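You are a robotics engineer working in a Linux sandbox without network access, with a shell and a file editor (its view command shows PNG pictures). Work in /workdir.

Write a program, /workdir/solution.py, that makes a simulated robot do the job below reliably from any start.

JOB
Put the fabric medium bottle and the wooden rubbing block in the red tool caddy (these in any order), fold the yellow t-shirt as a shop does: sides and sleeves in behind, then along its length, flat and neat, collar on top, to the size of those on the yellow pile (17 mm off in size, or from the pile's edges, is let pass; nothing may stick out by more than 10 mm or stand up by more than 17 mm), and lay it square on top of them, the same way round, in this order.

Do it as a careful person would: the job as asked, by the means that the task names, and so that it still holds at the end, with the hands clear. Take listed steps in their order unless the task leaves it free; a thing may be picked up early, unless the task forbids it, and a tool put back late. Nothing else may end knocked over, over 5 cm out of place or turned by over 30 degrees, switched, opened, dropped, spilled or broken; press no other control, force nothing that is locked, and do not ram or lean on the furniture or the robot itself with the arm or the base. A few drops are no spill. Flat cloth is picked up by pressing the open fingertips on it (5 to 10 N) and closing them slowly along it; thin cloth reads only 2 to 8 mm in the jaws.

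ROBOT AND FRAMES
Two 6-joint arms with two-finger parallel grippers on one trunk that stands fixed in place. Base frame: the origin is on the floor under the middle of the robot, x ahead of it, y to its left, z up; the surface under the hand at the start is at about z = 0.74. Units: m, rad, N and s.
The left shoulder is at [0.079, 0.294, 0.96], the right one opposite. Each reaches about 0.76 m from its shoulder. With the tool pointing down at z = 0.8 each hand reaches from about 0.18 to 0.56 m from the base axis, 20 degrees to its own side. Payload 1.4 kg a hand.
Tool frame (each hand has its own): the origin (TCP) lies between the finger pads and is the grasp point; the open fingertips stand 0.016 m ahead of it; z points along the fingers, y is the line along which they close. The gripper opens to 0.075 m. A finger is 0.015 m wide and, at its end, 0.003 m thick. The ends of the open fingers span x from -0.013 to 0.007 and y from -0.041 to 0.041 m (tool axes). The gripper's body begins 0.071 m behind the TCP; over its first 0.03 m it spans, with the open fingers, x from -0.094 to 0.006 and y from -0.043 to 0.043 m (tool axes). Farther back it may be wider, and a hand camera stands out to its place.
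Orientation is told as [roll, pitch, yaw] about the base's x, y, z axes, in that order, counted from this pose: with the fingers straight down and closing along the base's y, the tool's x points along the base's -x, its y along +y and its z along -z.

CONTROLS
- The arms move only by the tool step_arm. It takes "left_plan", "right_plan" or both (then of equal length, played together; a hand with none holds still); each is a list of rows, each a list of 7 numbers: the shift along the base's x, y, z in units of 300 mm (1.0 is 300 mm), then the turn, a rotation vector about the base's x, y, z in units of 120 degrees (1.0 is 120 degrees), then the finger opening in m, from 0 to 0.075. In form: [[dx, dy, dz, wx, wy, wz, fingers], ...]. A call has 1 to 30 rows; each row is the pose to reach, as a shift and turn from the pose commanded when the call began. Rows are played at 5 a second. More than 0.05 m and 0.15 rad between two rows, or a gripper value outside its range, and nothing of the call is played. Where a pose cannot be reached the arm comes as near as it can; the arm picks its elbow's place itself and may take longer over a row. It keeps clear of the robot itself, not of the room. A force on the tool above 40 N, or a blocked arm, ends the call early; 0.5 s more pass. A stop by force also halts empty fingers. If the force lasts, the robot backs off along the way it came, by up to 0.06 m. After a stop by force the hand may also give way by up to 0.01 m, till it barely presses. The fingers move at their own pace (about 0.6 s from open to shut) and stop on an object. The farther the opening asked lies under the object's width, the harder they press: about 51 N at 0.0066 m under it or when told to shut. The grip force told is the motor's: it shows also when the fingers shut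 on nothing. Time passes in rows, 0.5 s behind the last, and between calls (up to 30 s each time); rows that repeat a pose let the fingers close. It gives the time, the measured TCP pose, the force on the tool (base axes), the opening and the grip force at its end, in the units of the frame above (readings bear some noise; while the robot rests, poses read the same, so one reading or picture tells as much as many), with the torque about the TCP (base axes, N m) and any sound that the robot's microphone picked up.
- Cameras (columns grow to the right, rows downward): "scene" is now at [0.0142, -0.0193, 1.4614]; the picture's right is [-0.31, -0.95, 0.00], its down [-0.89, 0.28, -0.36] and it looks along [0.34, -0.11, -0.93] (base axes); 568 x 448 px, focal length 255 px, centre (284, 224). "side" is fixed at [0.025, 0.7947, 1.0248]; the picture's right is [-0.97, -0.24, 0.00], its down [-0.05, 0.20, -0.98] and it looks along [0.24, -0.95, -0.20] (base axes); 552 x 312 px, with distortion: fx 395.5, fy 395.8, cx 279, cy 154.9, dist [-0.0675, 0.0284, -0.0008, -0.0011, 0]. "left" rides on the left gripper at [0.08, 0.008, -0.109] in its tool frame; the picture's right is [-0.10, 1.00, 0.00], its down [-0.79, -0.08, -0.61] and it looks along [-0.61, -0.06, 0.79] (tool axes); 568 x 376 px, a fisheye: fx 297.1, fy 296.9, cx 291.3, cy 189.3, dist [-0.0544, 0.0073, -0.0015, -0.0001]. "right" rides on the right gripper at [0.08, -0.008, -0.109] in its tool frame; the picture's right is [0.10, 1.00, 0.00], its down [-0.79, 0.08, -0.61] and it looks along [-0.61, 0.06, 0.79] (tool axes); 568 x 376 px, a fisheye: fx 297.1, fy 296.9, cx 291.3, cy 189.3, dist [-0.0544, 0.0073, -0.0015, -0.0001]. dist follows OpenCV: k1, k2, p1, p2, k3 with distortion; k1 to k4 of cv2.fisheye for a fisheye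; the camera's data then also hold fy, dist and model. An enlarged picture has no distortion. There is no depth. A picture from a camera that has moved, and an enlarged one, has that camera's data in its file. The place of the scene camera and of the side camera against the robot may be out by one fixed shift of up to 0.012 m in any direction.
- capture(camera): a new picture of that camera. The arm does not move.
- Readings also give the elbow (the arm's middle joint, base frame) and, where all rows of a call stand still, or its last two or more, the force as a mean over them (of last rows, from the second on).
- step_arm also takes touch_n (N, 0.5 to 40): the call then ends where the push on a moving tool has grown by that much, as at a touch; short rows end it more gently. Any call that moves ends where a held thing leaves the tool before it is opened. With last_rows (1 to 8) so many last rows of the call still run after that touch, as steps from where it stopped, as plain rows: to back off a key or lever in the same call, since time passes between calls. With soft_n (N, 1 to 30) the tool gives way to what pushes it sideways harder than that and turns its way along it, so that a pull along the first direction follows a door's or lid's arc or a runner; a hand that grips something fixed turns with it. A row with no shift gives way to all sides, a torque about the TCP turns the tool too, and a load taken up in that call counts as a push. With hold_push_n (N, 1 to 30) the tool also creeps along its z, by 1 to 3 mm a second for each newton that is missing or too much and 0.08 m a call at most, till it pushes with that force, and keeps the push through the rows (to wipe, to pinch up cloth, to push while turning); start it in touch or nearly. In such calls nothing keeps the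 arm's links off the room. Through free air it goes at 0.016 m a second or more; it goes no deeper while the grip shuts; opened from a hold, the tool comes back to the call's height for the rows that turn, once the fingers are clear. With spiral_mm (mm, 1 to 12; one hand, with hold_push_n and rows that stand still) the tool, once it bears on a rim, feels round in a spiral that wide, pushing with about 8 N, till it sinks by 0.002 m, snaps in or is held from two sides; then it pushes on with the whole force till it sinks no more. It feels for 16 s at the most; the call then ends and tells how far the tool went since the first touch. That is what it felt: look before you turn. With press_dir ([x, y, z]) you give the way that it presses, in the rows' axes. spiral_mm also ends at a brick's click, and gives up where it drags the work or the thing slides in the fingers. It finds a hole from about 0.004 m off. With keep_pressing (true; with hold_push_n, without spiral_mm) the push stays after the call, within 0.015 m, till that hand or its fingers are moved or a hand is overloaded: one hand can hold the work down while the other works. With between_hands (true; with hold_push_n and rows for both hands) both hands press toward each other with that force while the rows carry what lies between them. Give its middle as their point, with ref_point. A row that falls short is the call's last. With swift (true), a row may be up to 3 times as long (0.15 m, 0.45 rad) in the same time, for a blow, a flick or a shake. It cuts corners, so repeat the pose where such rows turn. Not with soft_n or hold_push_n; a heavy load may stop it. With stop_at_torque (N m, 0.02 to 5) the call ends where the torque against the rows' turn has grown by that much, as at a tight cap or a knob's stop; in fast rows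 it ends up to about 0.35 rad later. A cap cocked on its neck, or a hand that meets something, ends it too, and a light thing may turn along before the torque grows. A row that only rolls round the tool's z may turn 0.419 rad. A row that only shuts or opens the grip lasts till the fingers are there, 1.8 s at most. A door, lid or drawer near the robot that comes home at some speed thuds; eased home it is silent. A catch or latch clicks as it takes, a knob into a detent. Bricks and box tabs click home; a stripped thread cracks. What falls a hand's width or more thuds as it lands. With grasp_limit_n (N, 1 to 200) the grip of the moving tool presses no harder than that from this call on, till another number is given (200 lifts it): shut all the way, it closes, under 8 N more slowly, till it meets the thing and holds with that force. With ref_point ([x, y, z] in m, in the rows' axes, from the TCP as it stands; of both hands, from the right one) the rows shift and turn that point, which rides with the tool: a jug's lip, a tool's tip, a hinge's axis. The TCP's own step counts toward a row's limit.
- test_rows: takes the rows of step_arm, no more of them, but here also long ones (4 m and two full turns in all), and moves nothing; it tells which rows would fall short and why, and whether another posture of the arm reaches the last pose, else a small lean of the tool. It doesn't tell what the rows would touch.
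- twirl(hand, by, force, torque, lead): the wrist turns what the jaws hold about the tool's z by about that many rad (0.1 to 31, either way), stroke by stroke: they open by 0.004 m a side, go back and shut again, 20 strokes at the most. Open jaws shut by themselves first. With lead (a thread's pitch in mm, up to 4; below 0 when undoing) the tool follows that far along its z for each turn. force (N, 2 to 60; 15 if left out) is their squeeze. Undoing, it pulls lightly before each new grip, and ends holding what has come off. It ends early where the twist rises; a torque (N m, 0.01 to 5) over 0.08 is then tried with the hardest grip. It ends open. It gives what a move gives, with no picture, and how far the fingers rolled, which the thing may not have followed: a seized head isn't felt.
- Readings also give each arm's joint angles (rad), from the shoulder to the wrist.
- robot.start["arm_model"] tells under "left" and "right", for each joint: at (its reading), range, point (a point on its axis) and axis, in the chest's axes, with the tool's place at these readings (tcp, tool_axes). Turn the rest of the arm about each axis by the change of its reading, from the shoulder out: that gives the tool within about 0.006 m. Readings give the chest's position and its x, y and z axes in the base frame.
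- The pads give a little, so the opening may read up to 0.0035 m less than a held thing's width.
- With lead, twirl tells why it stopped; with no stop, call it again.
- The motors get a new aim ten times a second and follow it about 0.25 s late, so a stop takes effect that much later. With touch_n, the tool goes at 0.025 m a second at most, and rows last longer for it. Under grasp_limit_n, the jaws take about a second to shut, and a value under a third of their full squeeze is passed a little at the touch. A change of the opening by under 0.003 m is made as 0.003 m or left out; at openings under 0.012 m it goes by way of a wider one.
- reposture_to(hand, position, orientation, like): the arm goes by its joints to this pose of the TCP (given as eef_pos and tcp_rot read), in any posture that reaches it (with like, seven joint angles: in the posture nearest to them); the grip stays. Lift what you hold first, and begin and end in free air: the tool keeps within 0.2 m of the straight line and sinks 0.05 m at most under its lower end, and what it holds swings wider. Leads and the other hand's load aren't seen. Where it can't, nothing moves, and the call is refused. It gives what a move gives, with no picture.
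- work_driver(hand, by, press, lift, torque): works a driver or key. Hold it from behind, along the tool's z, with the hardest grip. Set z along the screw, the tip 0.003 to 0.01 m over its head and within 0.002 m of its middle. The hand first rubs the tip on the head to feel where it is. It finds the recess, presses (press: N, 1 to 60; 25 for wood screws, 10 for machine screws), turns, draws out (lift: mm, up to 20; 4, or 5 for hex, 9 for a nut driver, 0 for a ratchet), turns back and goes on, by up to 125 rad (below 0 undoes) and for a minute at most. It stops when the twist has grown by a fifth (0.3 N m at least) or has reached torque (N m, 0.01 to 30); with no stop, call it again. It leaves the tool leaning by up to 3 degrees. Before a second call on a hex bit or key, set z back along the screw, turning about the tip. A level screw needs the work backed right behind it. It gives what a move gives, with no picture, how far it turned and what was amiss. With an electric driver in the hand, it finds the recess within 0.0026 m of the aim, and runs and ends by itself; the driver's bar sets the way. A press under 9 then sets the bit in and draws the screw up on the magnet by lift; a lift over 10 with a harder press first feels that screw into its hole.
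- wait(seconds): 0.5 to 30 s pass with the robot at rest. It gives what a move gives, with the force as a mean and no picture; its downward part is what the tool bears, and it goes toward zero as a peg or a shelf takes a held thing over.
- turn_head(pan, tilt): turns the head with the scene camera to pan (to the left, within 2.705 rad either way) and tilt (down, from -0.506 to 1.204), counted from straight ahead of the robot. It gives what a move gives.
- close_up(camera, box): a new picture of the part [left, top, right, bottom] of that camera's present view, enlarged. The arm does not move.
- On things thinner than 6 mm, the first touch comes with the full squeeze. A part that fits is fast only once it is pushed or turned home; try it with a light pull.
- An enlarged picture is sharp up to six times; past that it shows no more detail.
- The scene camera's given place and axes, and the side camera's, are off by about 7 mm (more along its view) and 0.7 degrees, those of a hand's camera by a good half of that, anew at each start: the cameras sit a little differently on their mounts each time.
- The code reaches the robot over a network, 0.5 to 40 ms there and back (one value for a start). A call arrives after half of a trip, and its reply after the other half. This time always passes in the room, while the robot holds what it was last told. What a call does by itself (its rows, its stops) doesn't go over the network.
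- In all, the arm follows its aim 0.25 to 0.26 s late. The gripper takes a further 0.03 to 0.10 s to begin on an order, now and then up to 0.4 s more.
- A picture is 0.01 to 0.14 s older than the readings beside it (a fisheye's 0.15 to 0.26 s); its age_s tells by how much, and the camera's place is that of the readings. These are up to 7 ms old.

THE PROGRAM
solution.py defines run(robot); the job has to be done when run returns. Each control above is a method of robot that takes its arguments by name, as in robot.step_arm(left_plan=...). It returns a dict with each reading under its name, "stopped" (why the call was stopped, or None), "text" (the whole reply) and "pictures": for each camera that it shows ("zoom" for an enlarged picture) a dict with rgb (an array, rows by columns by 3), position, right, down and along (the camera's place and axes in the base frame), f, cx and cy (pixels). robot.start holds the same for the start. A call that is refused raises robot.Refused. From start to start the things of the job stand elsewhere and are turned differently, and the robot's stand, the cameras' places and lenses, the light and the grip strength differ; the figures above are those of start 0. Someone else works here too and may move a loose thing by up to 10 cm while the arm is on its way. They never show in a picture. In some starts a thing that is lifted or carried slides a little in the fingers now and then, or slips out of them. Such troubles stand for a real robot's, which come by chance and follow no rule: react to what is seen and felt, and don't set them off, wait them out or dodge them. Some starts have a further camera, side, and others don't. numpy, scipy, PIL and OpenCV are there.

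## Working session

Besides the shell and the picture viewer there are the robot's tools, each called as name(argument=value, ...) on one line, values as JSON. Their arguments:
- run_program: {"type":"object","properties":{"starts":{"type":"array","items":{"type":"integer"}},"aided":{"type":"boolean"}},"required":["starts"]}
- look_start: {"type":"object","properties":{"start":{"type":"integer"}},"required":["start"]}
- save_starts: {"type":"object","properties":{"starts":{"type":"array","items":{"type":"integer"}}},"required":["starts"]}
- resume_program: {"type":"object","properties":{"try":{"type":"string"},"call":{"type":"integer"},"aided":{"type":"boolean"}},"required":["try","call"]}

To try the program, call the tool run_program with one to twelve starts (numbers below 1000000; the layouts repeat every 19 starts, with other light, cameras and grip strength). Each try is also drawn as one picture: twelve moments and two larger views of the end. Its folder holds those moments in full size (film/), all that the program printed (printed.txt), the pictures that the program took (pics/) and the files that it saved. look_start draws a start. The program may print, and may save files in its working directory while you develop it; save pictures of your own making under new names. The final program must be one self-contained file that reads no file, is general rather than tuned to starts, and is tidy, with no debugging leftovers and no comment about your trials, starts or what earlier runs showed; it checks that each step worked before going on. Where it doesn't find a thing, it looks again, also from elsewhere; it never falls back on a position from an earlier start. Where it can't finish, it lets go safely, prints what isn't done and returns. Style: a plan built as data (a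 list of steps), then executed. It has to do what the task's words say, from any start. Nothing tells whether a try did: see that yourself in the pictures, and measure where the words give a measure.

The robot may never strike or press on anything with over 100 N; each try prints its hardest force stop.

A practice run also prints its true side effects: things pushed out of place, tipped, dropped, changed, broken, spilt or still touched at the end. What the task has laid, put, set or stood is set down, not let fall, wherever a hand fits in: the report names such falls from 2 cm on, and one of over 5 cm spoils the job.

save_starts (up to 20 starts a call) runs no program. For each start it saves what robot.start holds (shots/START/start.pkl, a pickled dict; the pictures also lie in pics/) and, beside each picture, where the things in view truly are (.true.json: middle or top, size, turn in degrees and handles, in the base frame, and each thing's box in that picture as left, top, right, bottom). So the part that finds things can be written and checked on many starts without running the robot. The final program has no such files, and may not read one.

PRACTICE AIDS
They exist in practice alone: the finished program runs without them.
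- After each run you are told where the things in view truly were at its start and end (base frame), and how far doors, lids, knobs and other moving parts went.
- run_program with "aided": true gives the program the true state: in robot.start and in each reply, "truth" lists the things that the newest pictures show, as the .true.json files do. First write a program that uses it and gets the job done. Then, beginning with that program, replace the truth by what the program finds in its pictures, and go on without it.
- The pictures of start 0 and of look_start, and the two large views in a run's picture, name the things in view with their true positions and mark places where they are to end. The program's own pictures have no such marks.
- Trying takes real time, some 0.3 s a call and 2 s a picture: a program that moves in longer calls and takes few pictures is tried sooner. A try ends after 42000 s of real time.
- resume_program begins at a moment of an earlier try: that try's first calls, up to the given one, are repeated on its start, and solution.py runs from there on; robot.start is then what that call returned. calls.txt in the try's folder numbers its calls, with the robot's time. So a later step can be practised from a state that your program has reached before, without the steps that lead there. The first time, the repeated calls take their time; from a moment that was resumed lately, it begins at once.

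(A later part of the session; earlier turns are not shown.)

```bash
cd /workdir; cat src/a_head.py src/b_view.py src/c_find.py
```

```text
"""Put the bottle and the block in the caddy, fold the t-shirt and lay it on the pile.

The shirt lies face up, so each fold is made by pinching its line at both ends, lifting it until
the part to be hidden hangs free, and laying the line down over that part. The last fold needs
both hands over the pile, so the pile is drawn in for it and slid back to its place afterwards.

Points are in the base frame, in metres; angles are in degrees.
"""
import copy
import itertools
from dataclasses import dataclass, replace

import cv2
import numpy as np
from scipy import ndimage
from scipy.spatial import cKDTree
from scipy.spatial.transform import Rotation

HANDS = ("left", "right")
SIDES = {"left": 1, "right": -1}
UP = np.array([0.0, 0.0, 1.0])
LEVEL = np.diag([1.0, 1.0, 0.0])
CORNERS = np.array([(0.5, 0.5), (0.5, -0.5), (-0.5, -0.5), (-0.5, 0.5)])

TABLE_Z = 0.74
CLOTH_Z = 0.743
PILE_Z = 0.78
TABLE_AREA = (0.15, 0.90, -0.85, 0.45)


class Trouble(Exception):
    """A step did not work and cannot be put right."""


# ---------------------------------------------------------------- geometry

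def unit(angle):
    return np.array([np.cos(np.radians(angle)), np.sin(np.radians(angle))])


def heading(vector):
    return float(np.degrees(np.arctan2(vector[1], vector[0])))


def raised(points, z):
    """Plane points at height z."""
    points = np.asarray(points, float)[..., :2]
    return np.concatenate([points, np.full(points.shape[:-1] + (1,), z)], -1)


def box_round(points, margin):
    """(least x, greatest x, least y, greatest y) round some points."""
    points = np.atleast_2d(points)[:, :2]
    low, high = points.min(0) - margin, points.max(0) + margin
    return low[0], high[0], low[1], high[1]


def grid_over(box, cell):
    return np.stack(np.meshgrid(np.arange(box[0], box[1], cell), np.arange(box[2], box[3], cell), indexing="ij"), -1)


def normed(vectors):
    return vectors / (np.linalg.norm(vectors, axis=-1, keepdims=True) + 1e-12)


def trace(corners, z, step=0.002):
    """An outline along some corners, with the cloth on its left: rows of x, y, z and the way into the cloth."""
    corners = np.asarray(corners)
    points = np.vstack([np.linspace(a, b, 1 + int(np.linalg.norm(b - a) / step), endpoint=False)
                        for a, b in zip(corners, corners[1:])])
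    return np.hstack([raised(points, z), normed(np.gradient(points, axis=0))[:, ::-1] * [-1, 1]])


@dataclass(frozen=True)
class Frame:
    """A place on the table with a direction: u runs along it, v to the left of it."""
    origin: np.ndarray
    angle: float

    @property
    def axes(self):
        return np.array([unit(self.angle), unit(self.angle + 90)])

    def at(self, uv):
        return self.origin + np.asarray(uv, float) @ self.axes

    def local(self, points):
        return (np.asarray(points, float)[..., :2] - self.origin) @ self.axes.T

    def shifted(self, uv):
        return Frame(self.at(uv), self.angle)

    def towards(self, other, part):
        return Frame(self.origin + part * (other.origin - self.origin), self.angle + part * (other.angle - self.angle))

    def place(self, outline):
        """An outline given in this frame, in the base frame."""
        return np.column_stack([self.at(outline[:, :2]), outline[:, 2], outline[:, 3:] @ self.axes])


def rectangle(points):
    """The least rectangle round some points: its frame (u along the longer side), length and width."""
    centre, size, angle = cv2.minAreaRect((points * 1000).astype(np.float32))
    if size[0] < size[1]:
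        size, angle = size[::-1], angle + 90
    return Frame(np.array(centre) / 1000, (angle + 90) % 180 - 90), size[0] / 1000, size[1] / 1000


# ---------------------------------------------------------------- pictures

# Each colour is a test on log(red / green) and log(green / blue), balanced on the green table top.
TABLE_COLOUR = (-0.28, 0.28)
COLOURS = {
    "table": lambda red, yellow: (red < -0.11) & (yellow > 0.08) & (yellow < 0.55),
    "cool": lambda red, yellow: (red < -0.08) & (yellow < 0.55),
    "cloth": lambda red, yellow: (red > -0.1) & (yellow > 0.54) & (yellow - red > 0.42),
    "orange": lambda red, yellow: (red > 0.3) & (yellow > 0.45),
    "print": lambda red, yellow: (red < 0.12) & (yellow < 0.28),
    "caddy": lambda red, yellow: (red > 0.55) & (yellow > -0.05) & (yellow < 0.55),
    "cap": lambda red, yellow: (red > 0.22) & (yellow < -0.04),
    "wood": lambda red, yellow: (red > 0.04) & (red < 0.55) & (yellow > 0.24) & (yellow < 0.66) & (abs(yellow - red - 0.26) < 0.26),
}


def down_to(rise, rays):
    """How far some rays have gone in the plane when they have risen by so much."""
    return rays[..., :2] * rise / np.minimum(rays[..., 2:], -1e-3)


class View:
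    """A picture with its camera."""

    def __init__(self, picture):
        self.position = np.array(picture["position"], float)
        self.axes = np.array([picture[name] for name in ("right", "down", "along")], float)
        self.focal = np.array([picture["f"], picture.get("fy", picture["f"])], float)
        self.centre = np.array([picture["cx"], picture["cy"]], float)
        self.fisheye = picture["dist"] if picture.get("model") == "fisheye" else None
        logs = np.log(cv2.GaussianBlur(np.asarray(picture["rgb"], np.float32), (0, 0), 0.9) + 4)
        self.light = logs.mean(2)
        self.redness = logs[..., 0] - logs[..., 1]
        self.yellowness = logs[..., 1] - logs[..., 2]
        table = self.colour("table")
        if table.mean() > 0.02:
            self.redness += TABLE_COLOUR[0] - np.median(self.redness[table])
            self.yellowness += TABLE_COLOUR[1] - np.median(self.yellowness[table])
        overexposed = logs[..., 0] > np.log(252)
        self.redness[overexposed] = np.maximum(self.redness[overexposed], 0.1)

    def moved(self, motion, about):
        """The same picture, its camera shifted by motion[:3] and turned about a point by motion[3:]."""
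        turn = Rotation.from_rotvec(motion[3:]).as_matrix()
        view = copy.copy(self)
        view.position = about + turn @ (self.position - about) + motion[:3]
        view.axes = self.axes @ turn.T
        return view

    def _lens(self, angle):
        return angle * (1 + sum(k * angle ** (2 * i + 2) for i, k in enumerate(self.fisheye)))

    def project(self, points):
        seen = (np.asarray(points, float) - self.position) @ self.axes.T
        if self.fisheye is None:
            return self.centre + self.focal * seen[..., :2] / np.maximum(seen[..., 2:], 1e-4)
        radius = np.linalg.norm(seen[..., :2], axis=-1, keepdims=True) + 1e-12
        angle = np.minimum(np.arctan2(radius, seen[..., 2:]), 1.6)
        return self.centre + self.focal * seen[..., :2] / radius * self._lens(angle)

    def rays(self, pixels):
        """The directions in which some pixels look."""
        rays = (pixels - self.centre) / self.focal
        if self.fisheye is None:
            return raised(rays, 1.0) @ self.axes
        radius = np.linalg.norm(rays, axis=-1, keepdims=True) + 1e-12
        angles = np.linspace(0, 1.6, 400)
        angle = np.interp(radius, self._lens(angles), angles)
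        return np.concatenate([rays / radius * np.sin(angle), np.cos(angle)], -1) @ self.axes

    def ground(self, pixels, z):
        """Where the rays of some pixels meet the level z."""
        return self.position[:2] + down_to(z - self.position[2], self.rays(pixels))

    def sample(self, image, points):
        """What an image of this view holds at some points in space."""
        columns, rows = self.project(points).astype(int).T
        return image.take(np.ravel_multi_index((rows, columns), image.shape, mode="clip"))

    def colour(self, name):
        """The pixels of one of the COLOURS."""
        return COLOURS[name](self.redness, self.yellowness) & (self.light > np.log(24))

    def laid(self, image, grid, z):
        """An image of this view, laid out on a grid of plane points at height z."""
        pixels = (self.project(raised(grid, z)) - 0.5).astype(np.float32)
        return cv2.remap(image.astype(np.float32), pixels[..., 0], pixels[..., 1], cv2.INTER_LINEAR)

    def patches(self, mask, box, heights, least_area, cell=0.001):
        """Connected sets of plane points that show on the mask at all the heights, the largest first."""
        grid = grid_over(box, cell)
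        hit = np.all([self.laid(mask, grid, z) > 0.5 for z in heights], 0)
        hit = ndimage.binary_opening(ndimage.binary_fill_holes(hit), iterations=2)
        labels, _ = ndimage.label(hit)
        areas = np.bincount(labels.ravel())[1:] * cell ** 2
        return [grid[labels == k + 1] for k in np.argsort(-areas) if areas[k] >= least_area]

    def cloth_edges(self):
        """Where the yellow cloth meets the green table or the blue print: rows of a pixel and the way into the cloth."""
        yellow = ndimage.binary_erosion(self.colour("cloth") & (self.light > np.log(45)), iterations=2)
        if not yellow.any():
            return np.zeros((0, 4))
        warmth = self.redness + self.yellowness
        level = warmth - np.median(warmth[yellow]) + 0.5
        cool = ndimage.binary_erosion(self.colour("cool"))
        near = ndimage.maximum_filter(yellow, 13) & ndimage.maximum_filter(cool, 33)
        inward = normed(np.stack(np.gradient(cv2.GaussianBlur(level, (0, 0), 1.5))[::-1], -1))
        here, found = level[:-1, :-1], []
        for step, there in (((1, 0), level[:-1, 1:]), ((0, 1), level[1:, :-1])):
            rows, columns = np.nonzero((here * there < 0) & near[:-1, :-1])
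            part = here[rows, columns] / (here[rows, columns] - there[rows, columns])
            found.append(np.hstack([np.stack([columns, rows], -1) + 0.5 + np.outer(part, step), inward[rows, columns]]))
        return np.concatenate(found)

    def outline(self, edges, z):
        """Edges of the picture as an outline at height z."""
        points = self.ground(edges[:, :2], z)
        along = self.ground(edges[:, :2] + edges[:, :1:-1] * [-1, 1], z) - points
        return np.hstack([raised(points, z), normed(along)[:, ::-1] * [-1, 1]])

    def fingertip(self, guess, reach=36):
        """The pixel at the top of the dark finger that stands up near a guess."""
        left, top = (guess - reach).astype(int)
        light = np.exp(self.light[top:top + 3 * reach, left:left + 2 * reach])
        dark = np.percentile(light, 6)
        labels, _ = ndimage.label(light < dark + 0.45 * (np.percentile(light[:reach // 2], 25) - dark))
        rows, columns = np.nonzero(labels == np.bincount(labels[-1], minlength=2)[1:].argmax() + 1)
        return np.array([left + columns[rows < rows.min() + 3].mean(), top + rows.min()]) + 0.5 if len(rows) else guess


def camera_shift(view, fingertips):
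    """How far a hand's camera sits from its given place, to judge by its two fingertips; None if they are unclear."""
    expected = view.project(fingertips)
    misses = (np.array([view.fingertip(pixel) for pixel in expected]) - expected).ravel()
    slopes = np.stack([(view.project(fingertips - nudge) - expected).ravel() / 0.001 for nudge in np.eye(3) * 0.001], 1)
    shift = np.linalg.solve(slopes.T @ slopes + np.eye(3) / 0.005 ** 2, slopes.T @ misses)
    return shift if np.abs(misses - slopes @ shift).max() < 2 and np.linalg.norm(shift) < 0.025 else None


@dataclass(frozen=True)
class Fit:
    """A motion of a camera that lays an outline on the edges that it shows; `knowledge` is the inverse of its covariance."""
    motion: np.ndarray
    knowledge: np.ndarray
    matched: int
    cost: float


def rough_motions(view, edges, outline, about, doubt):
    """Of many likely motions of a camera, the few that bring most edge pixels near an outline."""
    spread = np.sqrt(np.diag(doubt))
    if spread.max() < 0.019:
        return []
    motions = np.random.default_rng(0).uniform(-3, 3, (1500, 6)) * np.where(spread > 0.019, spread, 0)
    turns = Rotation.from_rotvec(motions[:, 3:]).as_matrix()
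    places = (about + turns @ (view.position - about) + motions[:, :3])[:, None]
    rises, edges = outline[:, 2].mean() - places[..., 2:], edges[::1 + len(edges) // 150]
    runs = down_to(rises, view.rays(edges[:, :2]) @ turns.transpose(0, 2, 1))
    inward = np.broadcast_to(view.outline(edges, CLOTH_Z)[:, 3:], runs.shape)
    gaps, _ = cKDTree(outline[:, [0, 1, 3, 4]] * [1, 1, 0.01, 0.01]).query(
        np.dstack([places[..., :2] + runs, 0.01 * inward]), distance_upper_bound=0.06)
    angles = gaps / np.hypot(np.linalg.norm(runs, axis=2), rises[..., 0])
    costs = np.minimum(angles / 0.05, 1).mean(1) + 0.004 * np.square(motions / spread).sum(1)
    return motions[costs.argsort()[:4]]


def refined(motion, view, edges, outline, about, doubt, noise):
    """The best fit near a given motion."""
    prior, onward = np.linalg.inv(doubt), raised(outline[:, :2:-1] * [0.001, -0.001], 0.0)
    for slack in (14, 10, 7, 7, 5, 5, 3.5, 3.5, 2.5, 2.5):
        now = view.moved(motion, about)
        pixels = now.project(outline[:, :3])
        normals = normed(now.project(outline[:, :3] + onward) - pixels)[:, ::-1] * [1, -1]
        gaps, nearest = cKDTree(np.hstack([pixels, 10 * normals])).query(edges * [1, 1, 10, 10])
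        points, pixels, normals = outline[nearest, :3], pixels[nearest], normals[nearest]
        misses = ((edges[:, :2] - pixels) * normals).sum(1)
        gaps = np.maximum(abs(misses), gaps - 4)
        slopes = np.stack([((view.moved(motion + nudge, about).project(points) - pixels) * normals).sum(1) / 1e-4
                           for nudge in np.eye(6) * 1e-4], 1)
        weights = (noise * np.hypot(1, 0.0027 * slopes[:, 2]) * (1 + (gaps / slack) ** 2)) ** -2
        knowledge = slopes.T @ (slopes * weights[:, None])
        motion = motion + np.linalg.solve(knowledge + prior, slopes.T @ (weights * misses) - prior @ motion)
    return Fit(motion, knowledge, 2 * int((gaps < 2.5).sum()), np.minimum(gaps / 5, 1).sum() + 2 * motion @ prior @ motion)


def register(view, outline, about, doubt, noise=3.0):
    """The best fit of an outline. doubt is the covariance of the camera's motion, noise that of an edge, in pixels."""
    edges = view.cloth_edges()[::2]
    if len(edges) < 20:
        return Fit(np.zeros(6), np.zeros((6, 6)), 0, np.inf)
    return min((refined(start, view, edges, outline, about, doubt, noise)
                for start in (np.zeros(6), *rough_motions(view, edges, outline, about, doubt))), key=lambda fit: fit.cost)


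def chart(view, box, z):
    """The cloth edges that a view shows inside a box, as an outline at height z."""
    outline = view.outline(view.cloth_edges(), z)
    outline = outline[(outline[:, :2] > box[::2]).all(1) & (outline[:, :2] < box[1::2]).all(1)]
    return outline[np.unique(np.round(outline[:, :2] / 0.0015), axis=0, return_index=True)[1]]

# ---------------------------------------------------------------- finding things

# The left half of the flat shirt: u from the hem to the collar, v from the middle line.
HALF_SHIRT = np.array([(0, 0), (0, 0.1665), (0.2605, 0.1665), (0.2463, 0.2037), (0.336, 0.26), (0.345, 0.255),
                       (0.398, 0.1645), (0.4263, 0.0943), (0.4364, 0.0683), (0.4496, 0.0544),
                       (0.438, 0.035), (0.434, 0)])
SHIRT_OUTLINE = trace(np.vstack([HALF_SHIRT * [1, -1], HALF_SHIRT[-2::-1]]), CLOTH_Z)
SHIRT_LENGTH, SHIRT_MIDDLE, PRINT_ON_SHIRT = 0.45, np.array([0.227, 0.0]), np.array([0.276, 0.017])
PRINT_FROM_COLLAR = PRINT_ON_SHIRT - (SHIRT_LENGTH, 0)

# A shirt of the pile, from its middle: its four sides and the oval of its print.
FOLDED_LENGTH, FOLDED_WIDTH = 0.227, 0.184
PRINT_ON_PILE, PRINT_RADII = np.array([-0.057, 0.017]), np.array([0.0355, 0.057])
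CIRCLE = unit(np.arange(0, 360, 2)).T
# What the cameras see of the pile against the table: its right side and its collar; and its print.
PILE_RIM = [(-0.09, -0.087), (-0.07, -0.09), (-0.01, -0.094), (0.087, -0.091), (0.0914, -0.085), (0.099, -0.058),
            (0.109, -0.044), (0.102, -0.025), (0.0974, 0.002), (0.102, 0.035), (0.1095, 0.053), (0.103, 0.06)]
PILE_OUTLINE = np.vstack([trace(PILE_RIM, PILE_Z - 0.009), trace(PRINT_ON_PILE + CIRCLE[::-1] * PRINT_RADII, PILE_Z - 0.002, 1)])
# The seam round the front of the neck, from the point between the collar's tips.
NECK_SEAM = 0.061 * unit(np.arange(104, 257, 2)).T - (0.0075, 0)

CADDY_SIZE, CADDY_HEIGHT = np.array([0.19, 0.13]), 0.04


def cloth_patches(view, box, heights, least_area, cell=0.001):
    cloth = view.colour("cloth") | view.colour("orange")
    if not cloth.any():
        return []
    lit = view.light > np.percentile(view.light[cloth], 75) - 1.0
    return view.patches(ndimage.binary_closing(cloth & lit, iterations=2), box, heights, least_area, cell)


def guess_shirt(view):
    """A rough frame for the flat shirt: the origin in the middle of the hem, u toward the collar."""
    patches = cloth_patches(view, TABLE_AREA, [CLOTH_Z], 0.12, cell=0.003)
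    if not patches:
        return None
    edges = cKDTree(chart(view, box_round(patches[0], 0.02), CLOTH_Z)[:, :2])
    frames = [Frame(patches[0].mean(0), angle).shifted(-SHIRT_MIDDLE) for angle in range(-180, 180, 4)]
    return min(frames, key=lambda frame: np.minimum(edges.query(frame.at(SHIRT_OUTLINE[::4, :2]))[0], 0.03).mean())


def fit_outline(view, guess, outline, tilt=1e-4, least=200):
    """The frame in which an outline lies on the cloth, and the error in the camera's height and tilt that it shows."""
    fit = register(view, guess.place(outline), view.position, np.diag([0.03, 0.03, tilt, tilt, tilt, 0.1]) ** 2)
    if fit.matched < least:
        return None
    turn, foot = -np.degrees(fit.motion[5]), view.position[:2]
    frame = Frame(Frame(foot, turn).at(guess.origin - foot - fit.motion[:2]), guess.angle + turn)
    return frame, fit.motion * [0, 0, 1, 1, 1, 0]


def find_prints(view, box, z):
    """The frames of the blue ovals on the shirts' chests: u toward the collar, the long axis along v."""
    on_cloth = ndimage.binary_fill_holes(view.colour("cloth") | view.colour("orange"))
    for oval in view.patches(ndimage.binary_closing(view.colour("print") & on_cloth, iterations=2), box, [z], 0.004):
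        spreads, axes = np.linalg.eigh(np.cov(oval.T))
        if 2 * np.sqrt(spreads[1]) < 1.3 * PRINT_RADII[1]:
            yield Frame(oval.mean(0), (heading(axes[:, 0]) + 90) % 180 - 90)


def find_collar(view, guess, z):
    """The point between the collar's tips, which lie on the table near the origin of a frame."""
    patches = cloth_patches(view, box_round(guess.origin, 0.13), [z], 0.002)
    if not patches:
        raise Trouble("the collar is not in view")
    points = np.vstack(patches)
    for _ in range(2):
        u, v = guess.local(points).T
        tips = [points[np.where((abs(side * v - 0.055) < 0.028) & (u < 0.07), u, -1).argmax()] for side in (1, -1)]
        guess = Frame(np.mean(tips, 0), guess.angle)
    return guess.origin


def find_neck(view, guess, z, reach=0.05):
    """The same point, found by the seam round the neck, which may be half hidden and lie over other cloth."""
    grid = guess.at(grid_over(box_round([0, 0], reach + 0.08), 0.001))
    light = cv2.GaussianBlur(view.laid(view.light, grid, z), (0, 0), 0.7)
    cloth = ndimage.binary_erosion(view.laid(view.colour("cloth"), grid, z) > 0.5, iterations=4)
    seams = np.minimum(cv2.morphologyEx(light, cv2.MORPH_BLACKHAT, np.ones((5, 5))), 0.1) * cloth
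    seams = cv2.GaussianBlur(seams, (0, 0), 1.8) - cv2.GaussianBlur(seams, (0, 0), 5)
    votes = np.mean([np.roll(seams, -shift, (0, 1)) for shift in np.round(NECK_SEAM * 1000).astype(int)], 0)[80:-80, 80:-80]
    print("votes", votes.max())  # DEV
    return grid[80:-80, 80:-80].reshape(-1, 2)[votes.argmax()] if votes.max() > 0.005 else None


def find_caddy(view, box):
    for patch in view.patches(ndimage.binary_closing(view.colour("caddy"), iterations=3), box,
                              [TABLE_Z + 0.008, TABLE_Z + CADDY_HEIGHT - 0.002], 0.008, cell=0.002):
        frame, *size = rectangle(patch)
        if np.abs(size - CADDY_SIZE).max() < 0.028:
            return frame
    return None


def find_bottle(view, box):
    """The frame of the standing bottle, found by its cap, the brightest pink patch."""
    caps = [patch for patch in view.patches(view.colour("cap"), box, [TABLE_Z + 0.094, TABLE_Z + 0.1], 0.00015)
            if rectangle(patch)[1] < 0.04]
    caps.sort(key=lambda patch: view.sample(view.light, raised(patch, TABLE_Z + 0.1)).mean())
    return Frame(caps[-1].mean(0), 0.0) if caps else None


def find_block(view, box):
    """The frame of the block, u along its length."""
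    wood = ndimage.binary_closing(view.colour("wood") & ~view.colour("cloth"), iterations=2)
    for patch in view.patches(wood, box, [TABLE_Z + 0.024, TABLE_Z + 0.034], 0.0015):
        frame, length, width = rectangle(patch)
        if 0.05 < length < 0.09 and 0.028 < width < 0.058:
            return frame
    return None
```

```bash
cd /workdir; cat src/d_arms.py src/g_run.py
```

```text
# ---------------------------------------------------------------- arms

SHOULDERS = {"left": np.array([0.06, 0.3, 0.96]), "right": np.array([0.06, -0.3, 0.96])}
OTHER = {"left": "right", "right": "left"}
UPPER_ARM, FOREARM, CRANK = 0.264, np.hypot(0.245, 0.06), np.arctan2(0.06, 0.245)
JOINT_LOWS = np.array([-1.536, 0.035, -1.536, 0.035, -2.059]) + 0.05
JOINT_HIGHS = np.array([2.059, 3.054, 1.536, 3.107, 2.059]) - 0.05
LEAST_SLACK = 0.022
FINGERS_DOWN = np.diag([-1.0, 1.0, -1.0])
TCP_TO_TIP = np.array([-0.003, 0.0, 0.016])
# What sticks out of a hand, in tool axes from the fingertips: the wrist, the camera, the racks and
# the heels of the fingers; and the room that each, and last the wrist's motor, needs from things.
HAND_PARTS = np.array([(-0.041, 0, -0.1823), (0.083, 0, -0.125), (-0.04, 0.08, -0.10), (-0.04, -0.08, -0.10),
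                       (-0.091, 0.043, -0.087), (-0.091, -0.043, -0.087)])
PART_ROOM = np.array([0.05, 0.028, 0.02, 0.02, 0.008, 0.008, 0.046])
WRIST_MOTOR = 0.06
# The room that the upper arm, the forearm and the hand's parts need from the other arm.
ARM_ROOM = np.array([0.085] * 4 + [0.065] + [0.075] * 5 + [0.05] + [0.075, 0.025, 0.02, 0.02, 0.012, 0.012, 0.02])
ARM_MARGINS = (0.016, 0.028, 0.04, 0.004)
# Boxes as (least corner, greatest corner).
TABLE = (-1, -2, 0), (2, 2, TABLE_Z + 0.008)
PLATFORM = (-1, -0.46, 0), (0.178, 0.46, 0.842)
ROW_SHIFT, ROW_TURN = 0.043, 0.14
# How far an arm may lie from its readings, as a shift and an angle for each joint, and how much of that is play.
ARM_ERRORS = np.array([0.012, 0.01, 0.008, *np.radians([0.7, 0.4, 0.9, 3.0, 2.0, 1.5])])
ARM_PLAY = np.array([0.0015, 0.0015, 0.001, *np.radians([0.1, 0.1, 0.1, 0.5, 0.45, 0.4])])
DOWNWARD = {"press_dir": [0, 0, -1]}


def lean_changes(most_yaw, most_roll):
    """Changes of (yaw, pitch, roll), the least disturbing first."""
    changes = np.stack(np.meshgrid(np.arange(-most_yaw, most_yaw + 1, 6), np.arange(-60, 61, 2),
                                   np.arange(-most_roll, most_roll + 1, 3)), -1).reshape(-1, 3)
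    return changes[np.argsort(np.square(changes * [1.5, 1, 1]).sum(1), kind="stable")]


ANY_CHANGES, PINCH_CHANGES = lean_changes(12, 63), lean_changes(48, 0)


def attitude(lean):
    """Tool axes for (yaw, pitch, roll). Pitch swings the fingertips ahead, roll swings them to the left."""
    yaw, pitch, roll = np.moveaxis(np.asarray(lean, float), -1, 0)
    return Rotation.from_euler("ZXY", np.stack([yaw, roll, -pitch], -1), degrees=True).as_matrix() @ FINGERS_DOWN


@dataclass(frozen=True)
class Pose:
    """Where the fingertips are, how the hand leans and how far it is open."""
    tip: np.ndarray
    lean: np.ndarray
    opening: float

    @property
    def tcp(self):
        return self.tip - attitude(self.lean) @ TCP_TO_TIP

    def shifted(self, shift):
        return replace(self, tip=self.tip + shift)

    def opened(self, opening):
        return replace(self, opening=opening)

    def towards(self, other, part):
        return Pose(self.tip + part * (other.tip - self.tip),
                    np.add(self.lean, part * np.subtract(other.lean, self.lean)), other.opening)

    def row_to(self, other):
        turn = Rotation.from_matrix(attitude(other.lean) @ attitude(self.lean).T).as_rotvec()
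        return [*(other.tcp - self.tcp) / 0.3, *turn / np.radians(120), other.opening]


PARKED = {"left": Pose(np.array([0.38, 0.42, 1.12]), (15, 60, 0), 0.045),
          "right": Pose(np.array([0.42, -0.42, 1.28]), (-15, 80, 0), 0.045)}


def arm_shape(hand, tip, axes):
    """For each set of tool axes: points along the arm, and how much more it could stretch (0 past a joint's end)."""
    parts = tip + HAND_PARTS @ axes.transpose(0, 2, 1)
    wrist = parts[:, 0] - SHOULDERS[hand]
    azimuth = np.arctan2(wrist[:, 1], wrist[:, 0])
    turned = Rotation.from_euler("z", -azimuth[:, None]).as_matrix() @ axes @ FINGERS_DOWN
    pitch = np.arctan2(turned[:, 0, 2], turned[:, 2, 2])
    # Places in the arm's plane are complex numbers: up + outward * 1j.
    far = wrist[:, 2] + 1j * (np.hypot(wrist[:, 0], wrist[:, 1]) - 0.02) + 0.074 * np.exp(1j * pitch)
    bend = np.arccos(np.clip((abs(far) ** 2 - UPPER_ARM ** 2 - FOREARM ** 2) / (2 * UPPER_ARM * FOREARM), -1, 1))
    shoulder = np.angle(far) - np.angle(UPPER_ARM + FOREARM * np.exp(1j * bend))
    joints = np.stack([shoulder, bend + CRANK, pitch + np.pi - shoulder - bend - CRANK,
                       np.arccos(np.clip(turned[:, 1, 2], -1, 1)), np.arctan2(turned[:, 1, 0], turned[:, 1, 1])], 1)
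    chain = np.hstack([np.outer(np.exp(1j * shoulder), np.linspace(0.05, UPPER_ARM, 5)),
                       far[:, None] - np.outer(np.exp(1j * (shoulder + bend + CRANK)), np.linspace(0.245, 0, 6)),
                       (far - (0.074 - 1j * WRIST_MOTOR) * np.exp(1j * pitch))[:, None]])
    outward, azimuth = chain.imag + 0.02, azimuth[:, None]
    links = SHOULDERS[hand] + np.stack([outward * np.cos(azimuth), outward * np.sin(azimuth), chain.real], -1)
    within = ((joints > JOINT_LOWS) & (joints < JOINT_HIGHS)).all(1)
    return np.concatenate([links[:, :-1], parts, links[:, -1:]], 1), (UPPER_ARM + FOREARM - abs(far)) * within


def leverage(hand, pose):
    """How the fingertips shift and turn with a shift of the whole arm and with an error in each of its six joints."""
    axes, shoulder = attitude([pose.lean]), SHOULDERS[hand]
    elbow, forearm, wrist = arm_shape(hand, pose.tip, axes)[0][0, [4, 10, 11]]
    across = normed(np.cross(UP, wrist - shoulder))
    joints = np.array([UP, across, across, across, normed(np.cross(across, wrist - forearm)), axes[0, :, 2]])
    levers = pose.tip - np.array([shoulder, shoulder, elbow, forearm, wrist, wrist])
    return np.hstack([np.eye(6, 3), np.hstack([np.cross(joints, levers), joints]).T])


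def spaced(at, ends, pace):
    """Evenly spaced rows ({hand: pose}) from one row to another."""
    need = 0.0
    for hand, end in ends.items():
        yaw, pitch, roll = np.radians(np.abs(np.subtract(end.lean, at[hand].lean)))
        need = max(need, np.linalg.norm(end.tip - at[hand].tip) / pace, np.hypot(yaw + pitch, roll) / ROW_TURN)
    count = max(1, int(np.ceil(need - 1e-6)))
    return [{hand: at[hand].towards(end, k / count) for hand, end in ends.items()} for k in range(1, count + 1)]


def filled(start, rows, pace):
    """Some rows with as many more between them as a pace needs."""
    return [row for at, ends in zip([start] + rows, rows) for row in spaced(at, ends, pace)]


class Arms:
    """Moves the hands. Places are as the scene camera sees them; `errors` are what the arms' readings miss of that."""

    def __init__(self, robot):
        self.robot = robot
        self.reading = robot.start
        self.obstacles = {"table": TABLE, "platform": PLATFORM}
        self.errors = {hand: np.zeros(9) for hand in HANDS}
        self.doubts = {hand: np.diag(ARM_ERRORS) ** 2 for hand in HANDS}
        self.aim = {hand: self.measured(hand) for hand in HANDS}

    def width(self, hand):
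        return self.reading[hand + "_width"]

    def offset(self, hand, pose):
        """How far the fingertips truly lie from where they are read, in some pose."""
        return leverage(hand, pose)[:3] @ self.errors[hand]

    def as_read(self, hand, pose):
        return pose.shifted(-self.offset(hand, pose))

    def read(self, hand):
        turn = Rotation.from_euler("xyz", self.reading[hand + "_tcp_rot"])
        yaw, roll, pitch = turn.as_euler("ZXY", degrees=True)
        tip = self.reading[hand + "_eef_pos"] + turn.apply(FINGERS_DOWN @ TCP_TO_TIP)
        return Pose(tip, np.array([yaw, -pitch, roll]), min(self.width(hand), 0.075))

    def measured(self, hand):
        pose = self.read(hand)
        return pose.shifted(self.offset(hand, pose))

    def levelled(self, hand, pose):
        """The pose, rolled against the hand's present error, so that both fingertips are truly as high."""
        twist = np.degrees(leverage(hand, pose)[3:5] @ self.errors[hand])
        error = self.measured(hand).lean[2] - self.aim[hand].lean[2] + twist @ unit(pose.lean[0])
        return replace(pose, lean=pose.lean - np.clip([0, 0, error], -7, 7))

    def set_errors(self, hand, errors):
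        self.aim[hand] = self.aim[hand].shifted(leverage(hand, self.aim[hand])[:3] @ (errors - self.errors[hand]))
        self.errors[hand] = errors

    def correct(self, hand, shift):
        """Notes that the whole arm lies so much farther on than was thought."""
        self.set_errors(hand, self.errors[hand] + np.pad(shift, (0, 6)))

    def calibrate(self, hand, view, outline):
        """Weighs what a hand's camera shows of an outline against what is known of the arm (a Kalman step).

        Returns the view from where the camera truly is, or None if the outline is not seen.
        """
        pose = self.read(hand)
        levers, doubt = leverage(hand, pose), self.doubts[hand] + np.diag(ARM_PLAY) ** 2
        expected, spread = levers @ self.errors[hand], levers @ doubt @ levers.T
        view, tip = view.moved(expected, pose.tip), pose.tip + expected[:3]
        fit = register(view, outline, tip, spread, noise=5.0)
        if fit.matched < 160 or np.linalg.norm(fit.motion[:3]) > 0.04:
            return None
        gain = doubt @ levers.T
        self.set_errors(hand, self.errors[hand] + gain @ np.linalg.solve(spread, fit.motion))
        self.doubts[hand] = doubt - gain @ np.linalg.solve(np.eye(6) + fit.knowledge @ spread, fit.knowledge) @ gain.T
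        return view.moved(fit.motion, tip)

    def allows(self, hand, tip, leans, other=None, margin=0.005, slack=LEAST_SLACK):
        """For each lean, whether the hand can be at tip with it, clear of things and of the other hand's pose."""
        leans = np.atleast_2d(leans)
        offset = self.offset(hand, Pose(tip, leans[0], 0.0))
        points, spare = arm_shape(hand, tip - offset, attitude(leans))
        free = spare > slack
        parts = points[:, -len(PART_ROOM):]
        for low, high in [PLATFORM, *(np.subtract(box, offset) for box in self.obstacles.values())]:
            free &= (np.linalg.norm(parts - np.clip(parts, low, high), axis=2) > PART_ROOM).all(1)
        if other is not None:
            others = arm_shape(OTHER[hand], self.as_read(OTHER[hand], other).tip, attitude([other.lean]))[0][0]
            gaps = np.linalg.norm(points[free][:, :, None] - others, axis=3) - ARM_ROOM - ARM_ROOM[:, None]
            free[free] = (gaps > margin).all((1, 2))
        return free

    def posture(self, hand, pose, changes=ANY_CHANGES, **limits):
        """The pose, leaning as little otherwise as the arm needs; None if no lean will do."""
        for some in np.split(changes, [1, 100, 500, 1500, 3000, 6000]):
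            if len(some):
                free = self.allows(hand, pose.tip, pose.lean + some, **limits)
                if free.any():
                    return replace(pose, lean=pose.lean + some[free.argmax()])
        return None

    def move(self, ways, pace=ROW_SHIFT):
        """Takes each hand through its list of poses, leaning as it has to. Returns False if they are stopped."""
        wanted = filled(self.aim, [dict(zip(ways, leg)) for leg in zip(*ways.values())], pace)
        for margin in ARM_MARGINS:
            rows = [self.leaning(row, margin) for row in wanted]
            samples = [rows[k] for k in np.linspace(0, len(rows) - 1, min(len(rows), 30)).round().astype(int)]
            if "fall short" in self.robot.test_rows(**self._plans(samples))["text"]:
                continue
            if self.play(rows) or self.reading["stopped"]:
                return self.reading["stopped"] is None
            gaps = [sum(np.linalg.norm(row[hand].tip - self.aim[hand].tip) for hand in row) for row in wanted]
            wanted = wanted[np.argmin(gaps):]
        raise Trouble("an arm finds no clear way")

    def leaning(self, row, margin=ARM_MARGINS[0]):
        """The row, with leans that the arms can take. Where both hands move, the left one makes room for the right one."""
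        row = dict(row)
        for hand in sorted(row, reverse=True):
            other = None if hand == "right" and "left" in row else {**self.aim, **row}[OTHER[hand]]
            for room, slack in ((margin, LEAST_SLACK), (margin / 2, LEAST_SLACK), (0.0, 0.015), (-0.01, 0.008)):
                pose = self.posture(hand, row[hand], other=other, margin=room, slack=slack)
                if pose:
                    row[hand] = pose
                    break
        return row

    def _plans(self, rows):
        starts = {hand: self.as_read(hand, self.aim[hand]) for hand in rows[0]}
        return {hand + "_plan": [start.row_to(self.as_read(hand, row[hand])) for row in rows] for hand, start in starts.items()}

    def play(self, rows, pace=ROW_SHIFT, **options):
        """Plays rows ({hand: pose}) as they are. Returns whether they ran to their end."""
        rows = filled(self.aim, rows, pace)
        for part in np.array_split(np.array(rows), -(-len(rows) // 30)):
            self.reading = self.robot.step_arm(**self._plans(part), **options)
            ended = self.reading["stopped"] is None and "out of reach" not in self.reading["text"]
            for hand, pose in part[-1].items():
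                self.aim[hand] = pose if ended else self.measured(hand).opened(pose.opening)
                if "hold_push_n" in options:
                    sink = self.measured(hand).tip[2] - 0.006 - self.aim[hand].tip[2]
                    self.aim[hand] = self.aim[hand].shifted(sink * UP)
            if not ended:
                return False
        return True

    def settle(self, goals, keep=np.eye(3)):
        """Takes up most of the lag of the soft joints. `keep` projects out directions that must not be forced."""
        misses = {hand: keep @ (goal.tip - self.measured(hand).tip) for hand, goal in goals.items()}
        row = {hand: self.aim[hand].shifted(np.clip(0.7 * miss, -0.012, 0.012))
               for hand, miss in misses.items() if np.linalg.norm(miss) > 0.0035}
        if row:
            self.play([row])

    def grip(self, hands, opening, **options):
        return self.play([{hand: self.aim[hand].opened(opening) for hand in hands}], **options)

    def touch_down(self, hands, force):
        """Lets the hands creep down until they press with the force. Returns whether all of them do."""
        for _ in range(9):
            heights = {hand: self.measured(hand).tip[2] for hand in hands}
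            self.play([{hand: self.aim[hand] for hand in hands}] * 3, hold_push_n=force, **DOWNWARD)
            hands = [hand for hand, z in heights.items()
                     if self.reading[hand + "_wrist_force"][2] < force + 8 * (z - self.measured(hand).tip[2] > 0.0015)]
            if not hands:
                break
        return not hands

    def park(self, hands=HANDS, rise=0.05):
        """Takes the hands out of the scene camera's way, where the commanded poses are set anew."""
        self.move({hand: [self.aim[hand].shifted(rise * UP), PARKED[hand]] for hand in hands})
        for hand in hands:
            turn = Rotation.from_matrix(attitude(self.aim[hand].lean) @ FINGERS_DOWN)
            self.reading = self.robot.reposture_to(
                hand=hand, position=self.as_read(hand, self.aim[hand]).tcp.tolist(),
                orientation=turn.as_euler("xyz").tolist(), like=list(self.reading[hand + "_joint angles"]))

# ---------------------------------------------------------------- the plan

def let_go_safely(job):
    """Lowers whatever the hands hold until it is borne, opens them and takes them clear."""
    arms = job.arms
    shut = [hand for hand in HANDS if arms.aim[hand].opening == 0]
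    if shut:
        arms.play([{hand: replace(arms.aim[hand], tip=raised(arms.aim[hand].tip, CLOTH_Z + 0.015)) for hand in shut}],
                  pace=0.01, touch_n=8)
        arms.grip(shut, 0.06)
    arms.park()


PLAN = [
    ("look over the table", survey),
    ("put the bottle in the caddy", put_in_caddy, BOTTLE),
    ("put the block in the caddy", put_in_caddy, BLOCK),
    ("take the shirt by the hem", take_hem),
    ("take the shirt by the shoulder", take_shoulder),
    ("fold the sides and sleeves in behind", fold_sides),
    ("fold the shirt along its length", fold_length),
    ("slide the shirt outward", push_shirt_out),
    ("draw the pile within reach of both hands", fetch_pile),
    ("lay the shirt on the pile", lay_on_pile),
    ("slide the pile back to its place", return_pile),
]
TIDYING_UP = [("let go safely", let_go_safely), PLAN[-1]]


def carry_out(job, steps):
    """Does steps in order until one fails. Returns the names of those that are not done."""
    for number, (name, action, *arguments) in enumerate(steps):
        try:
            action(job, *arguments)
        except Exception as trouble:
            print(f"Could not {name}: {trouble}.")
            return [step[0] for step in steps[number:]]
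    return []


def run(robot):
    job = Job(robot)
    undone = carry_out(job, PLAN)
    if undone and not carry_out(job, TIDYING_UP):
        undone = undone[:-1]
    print(f"Not done: {'; '.join(undone)}." if undone else "Done.")
```

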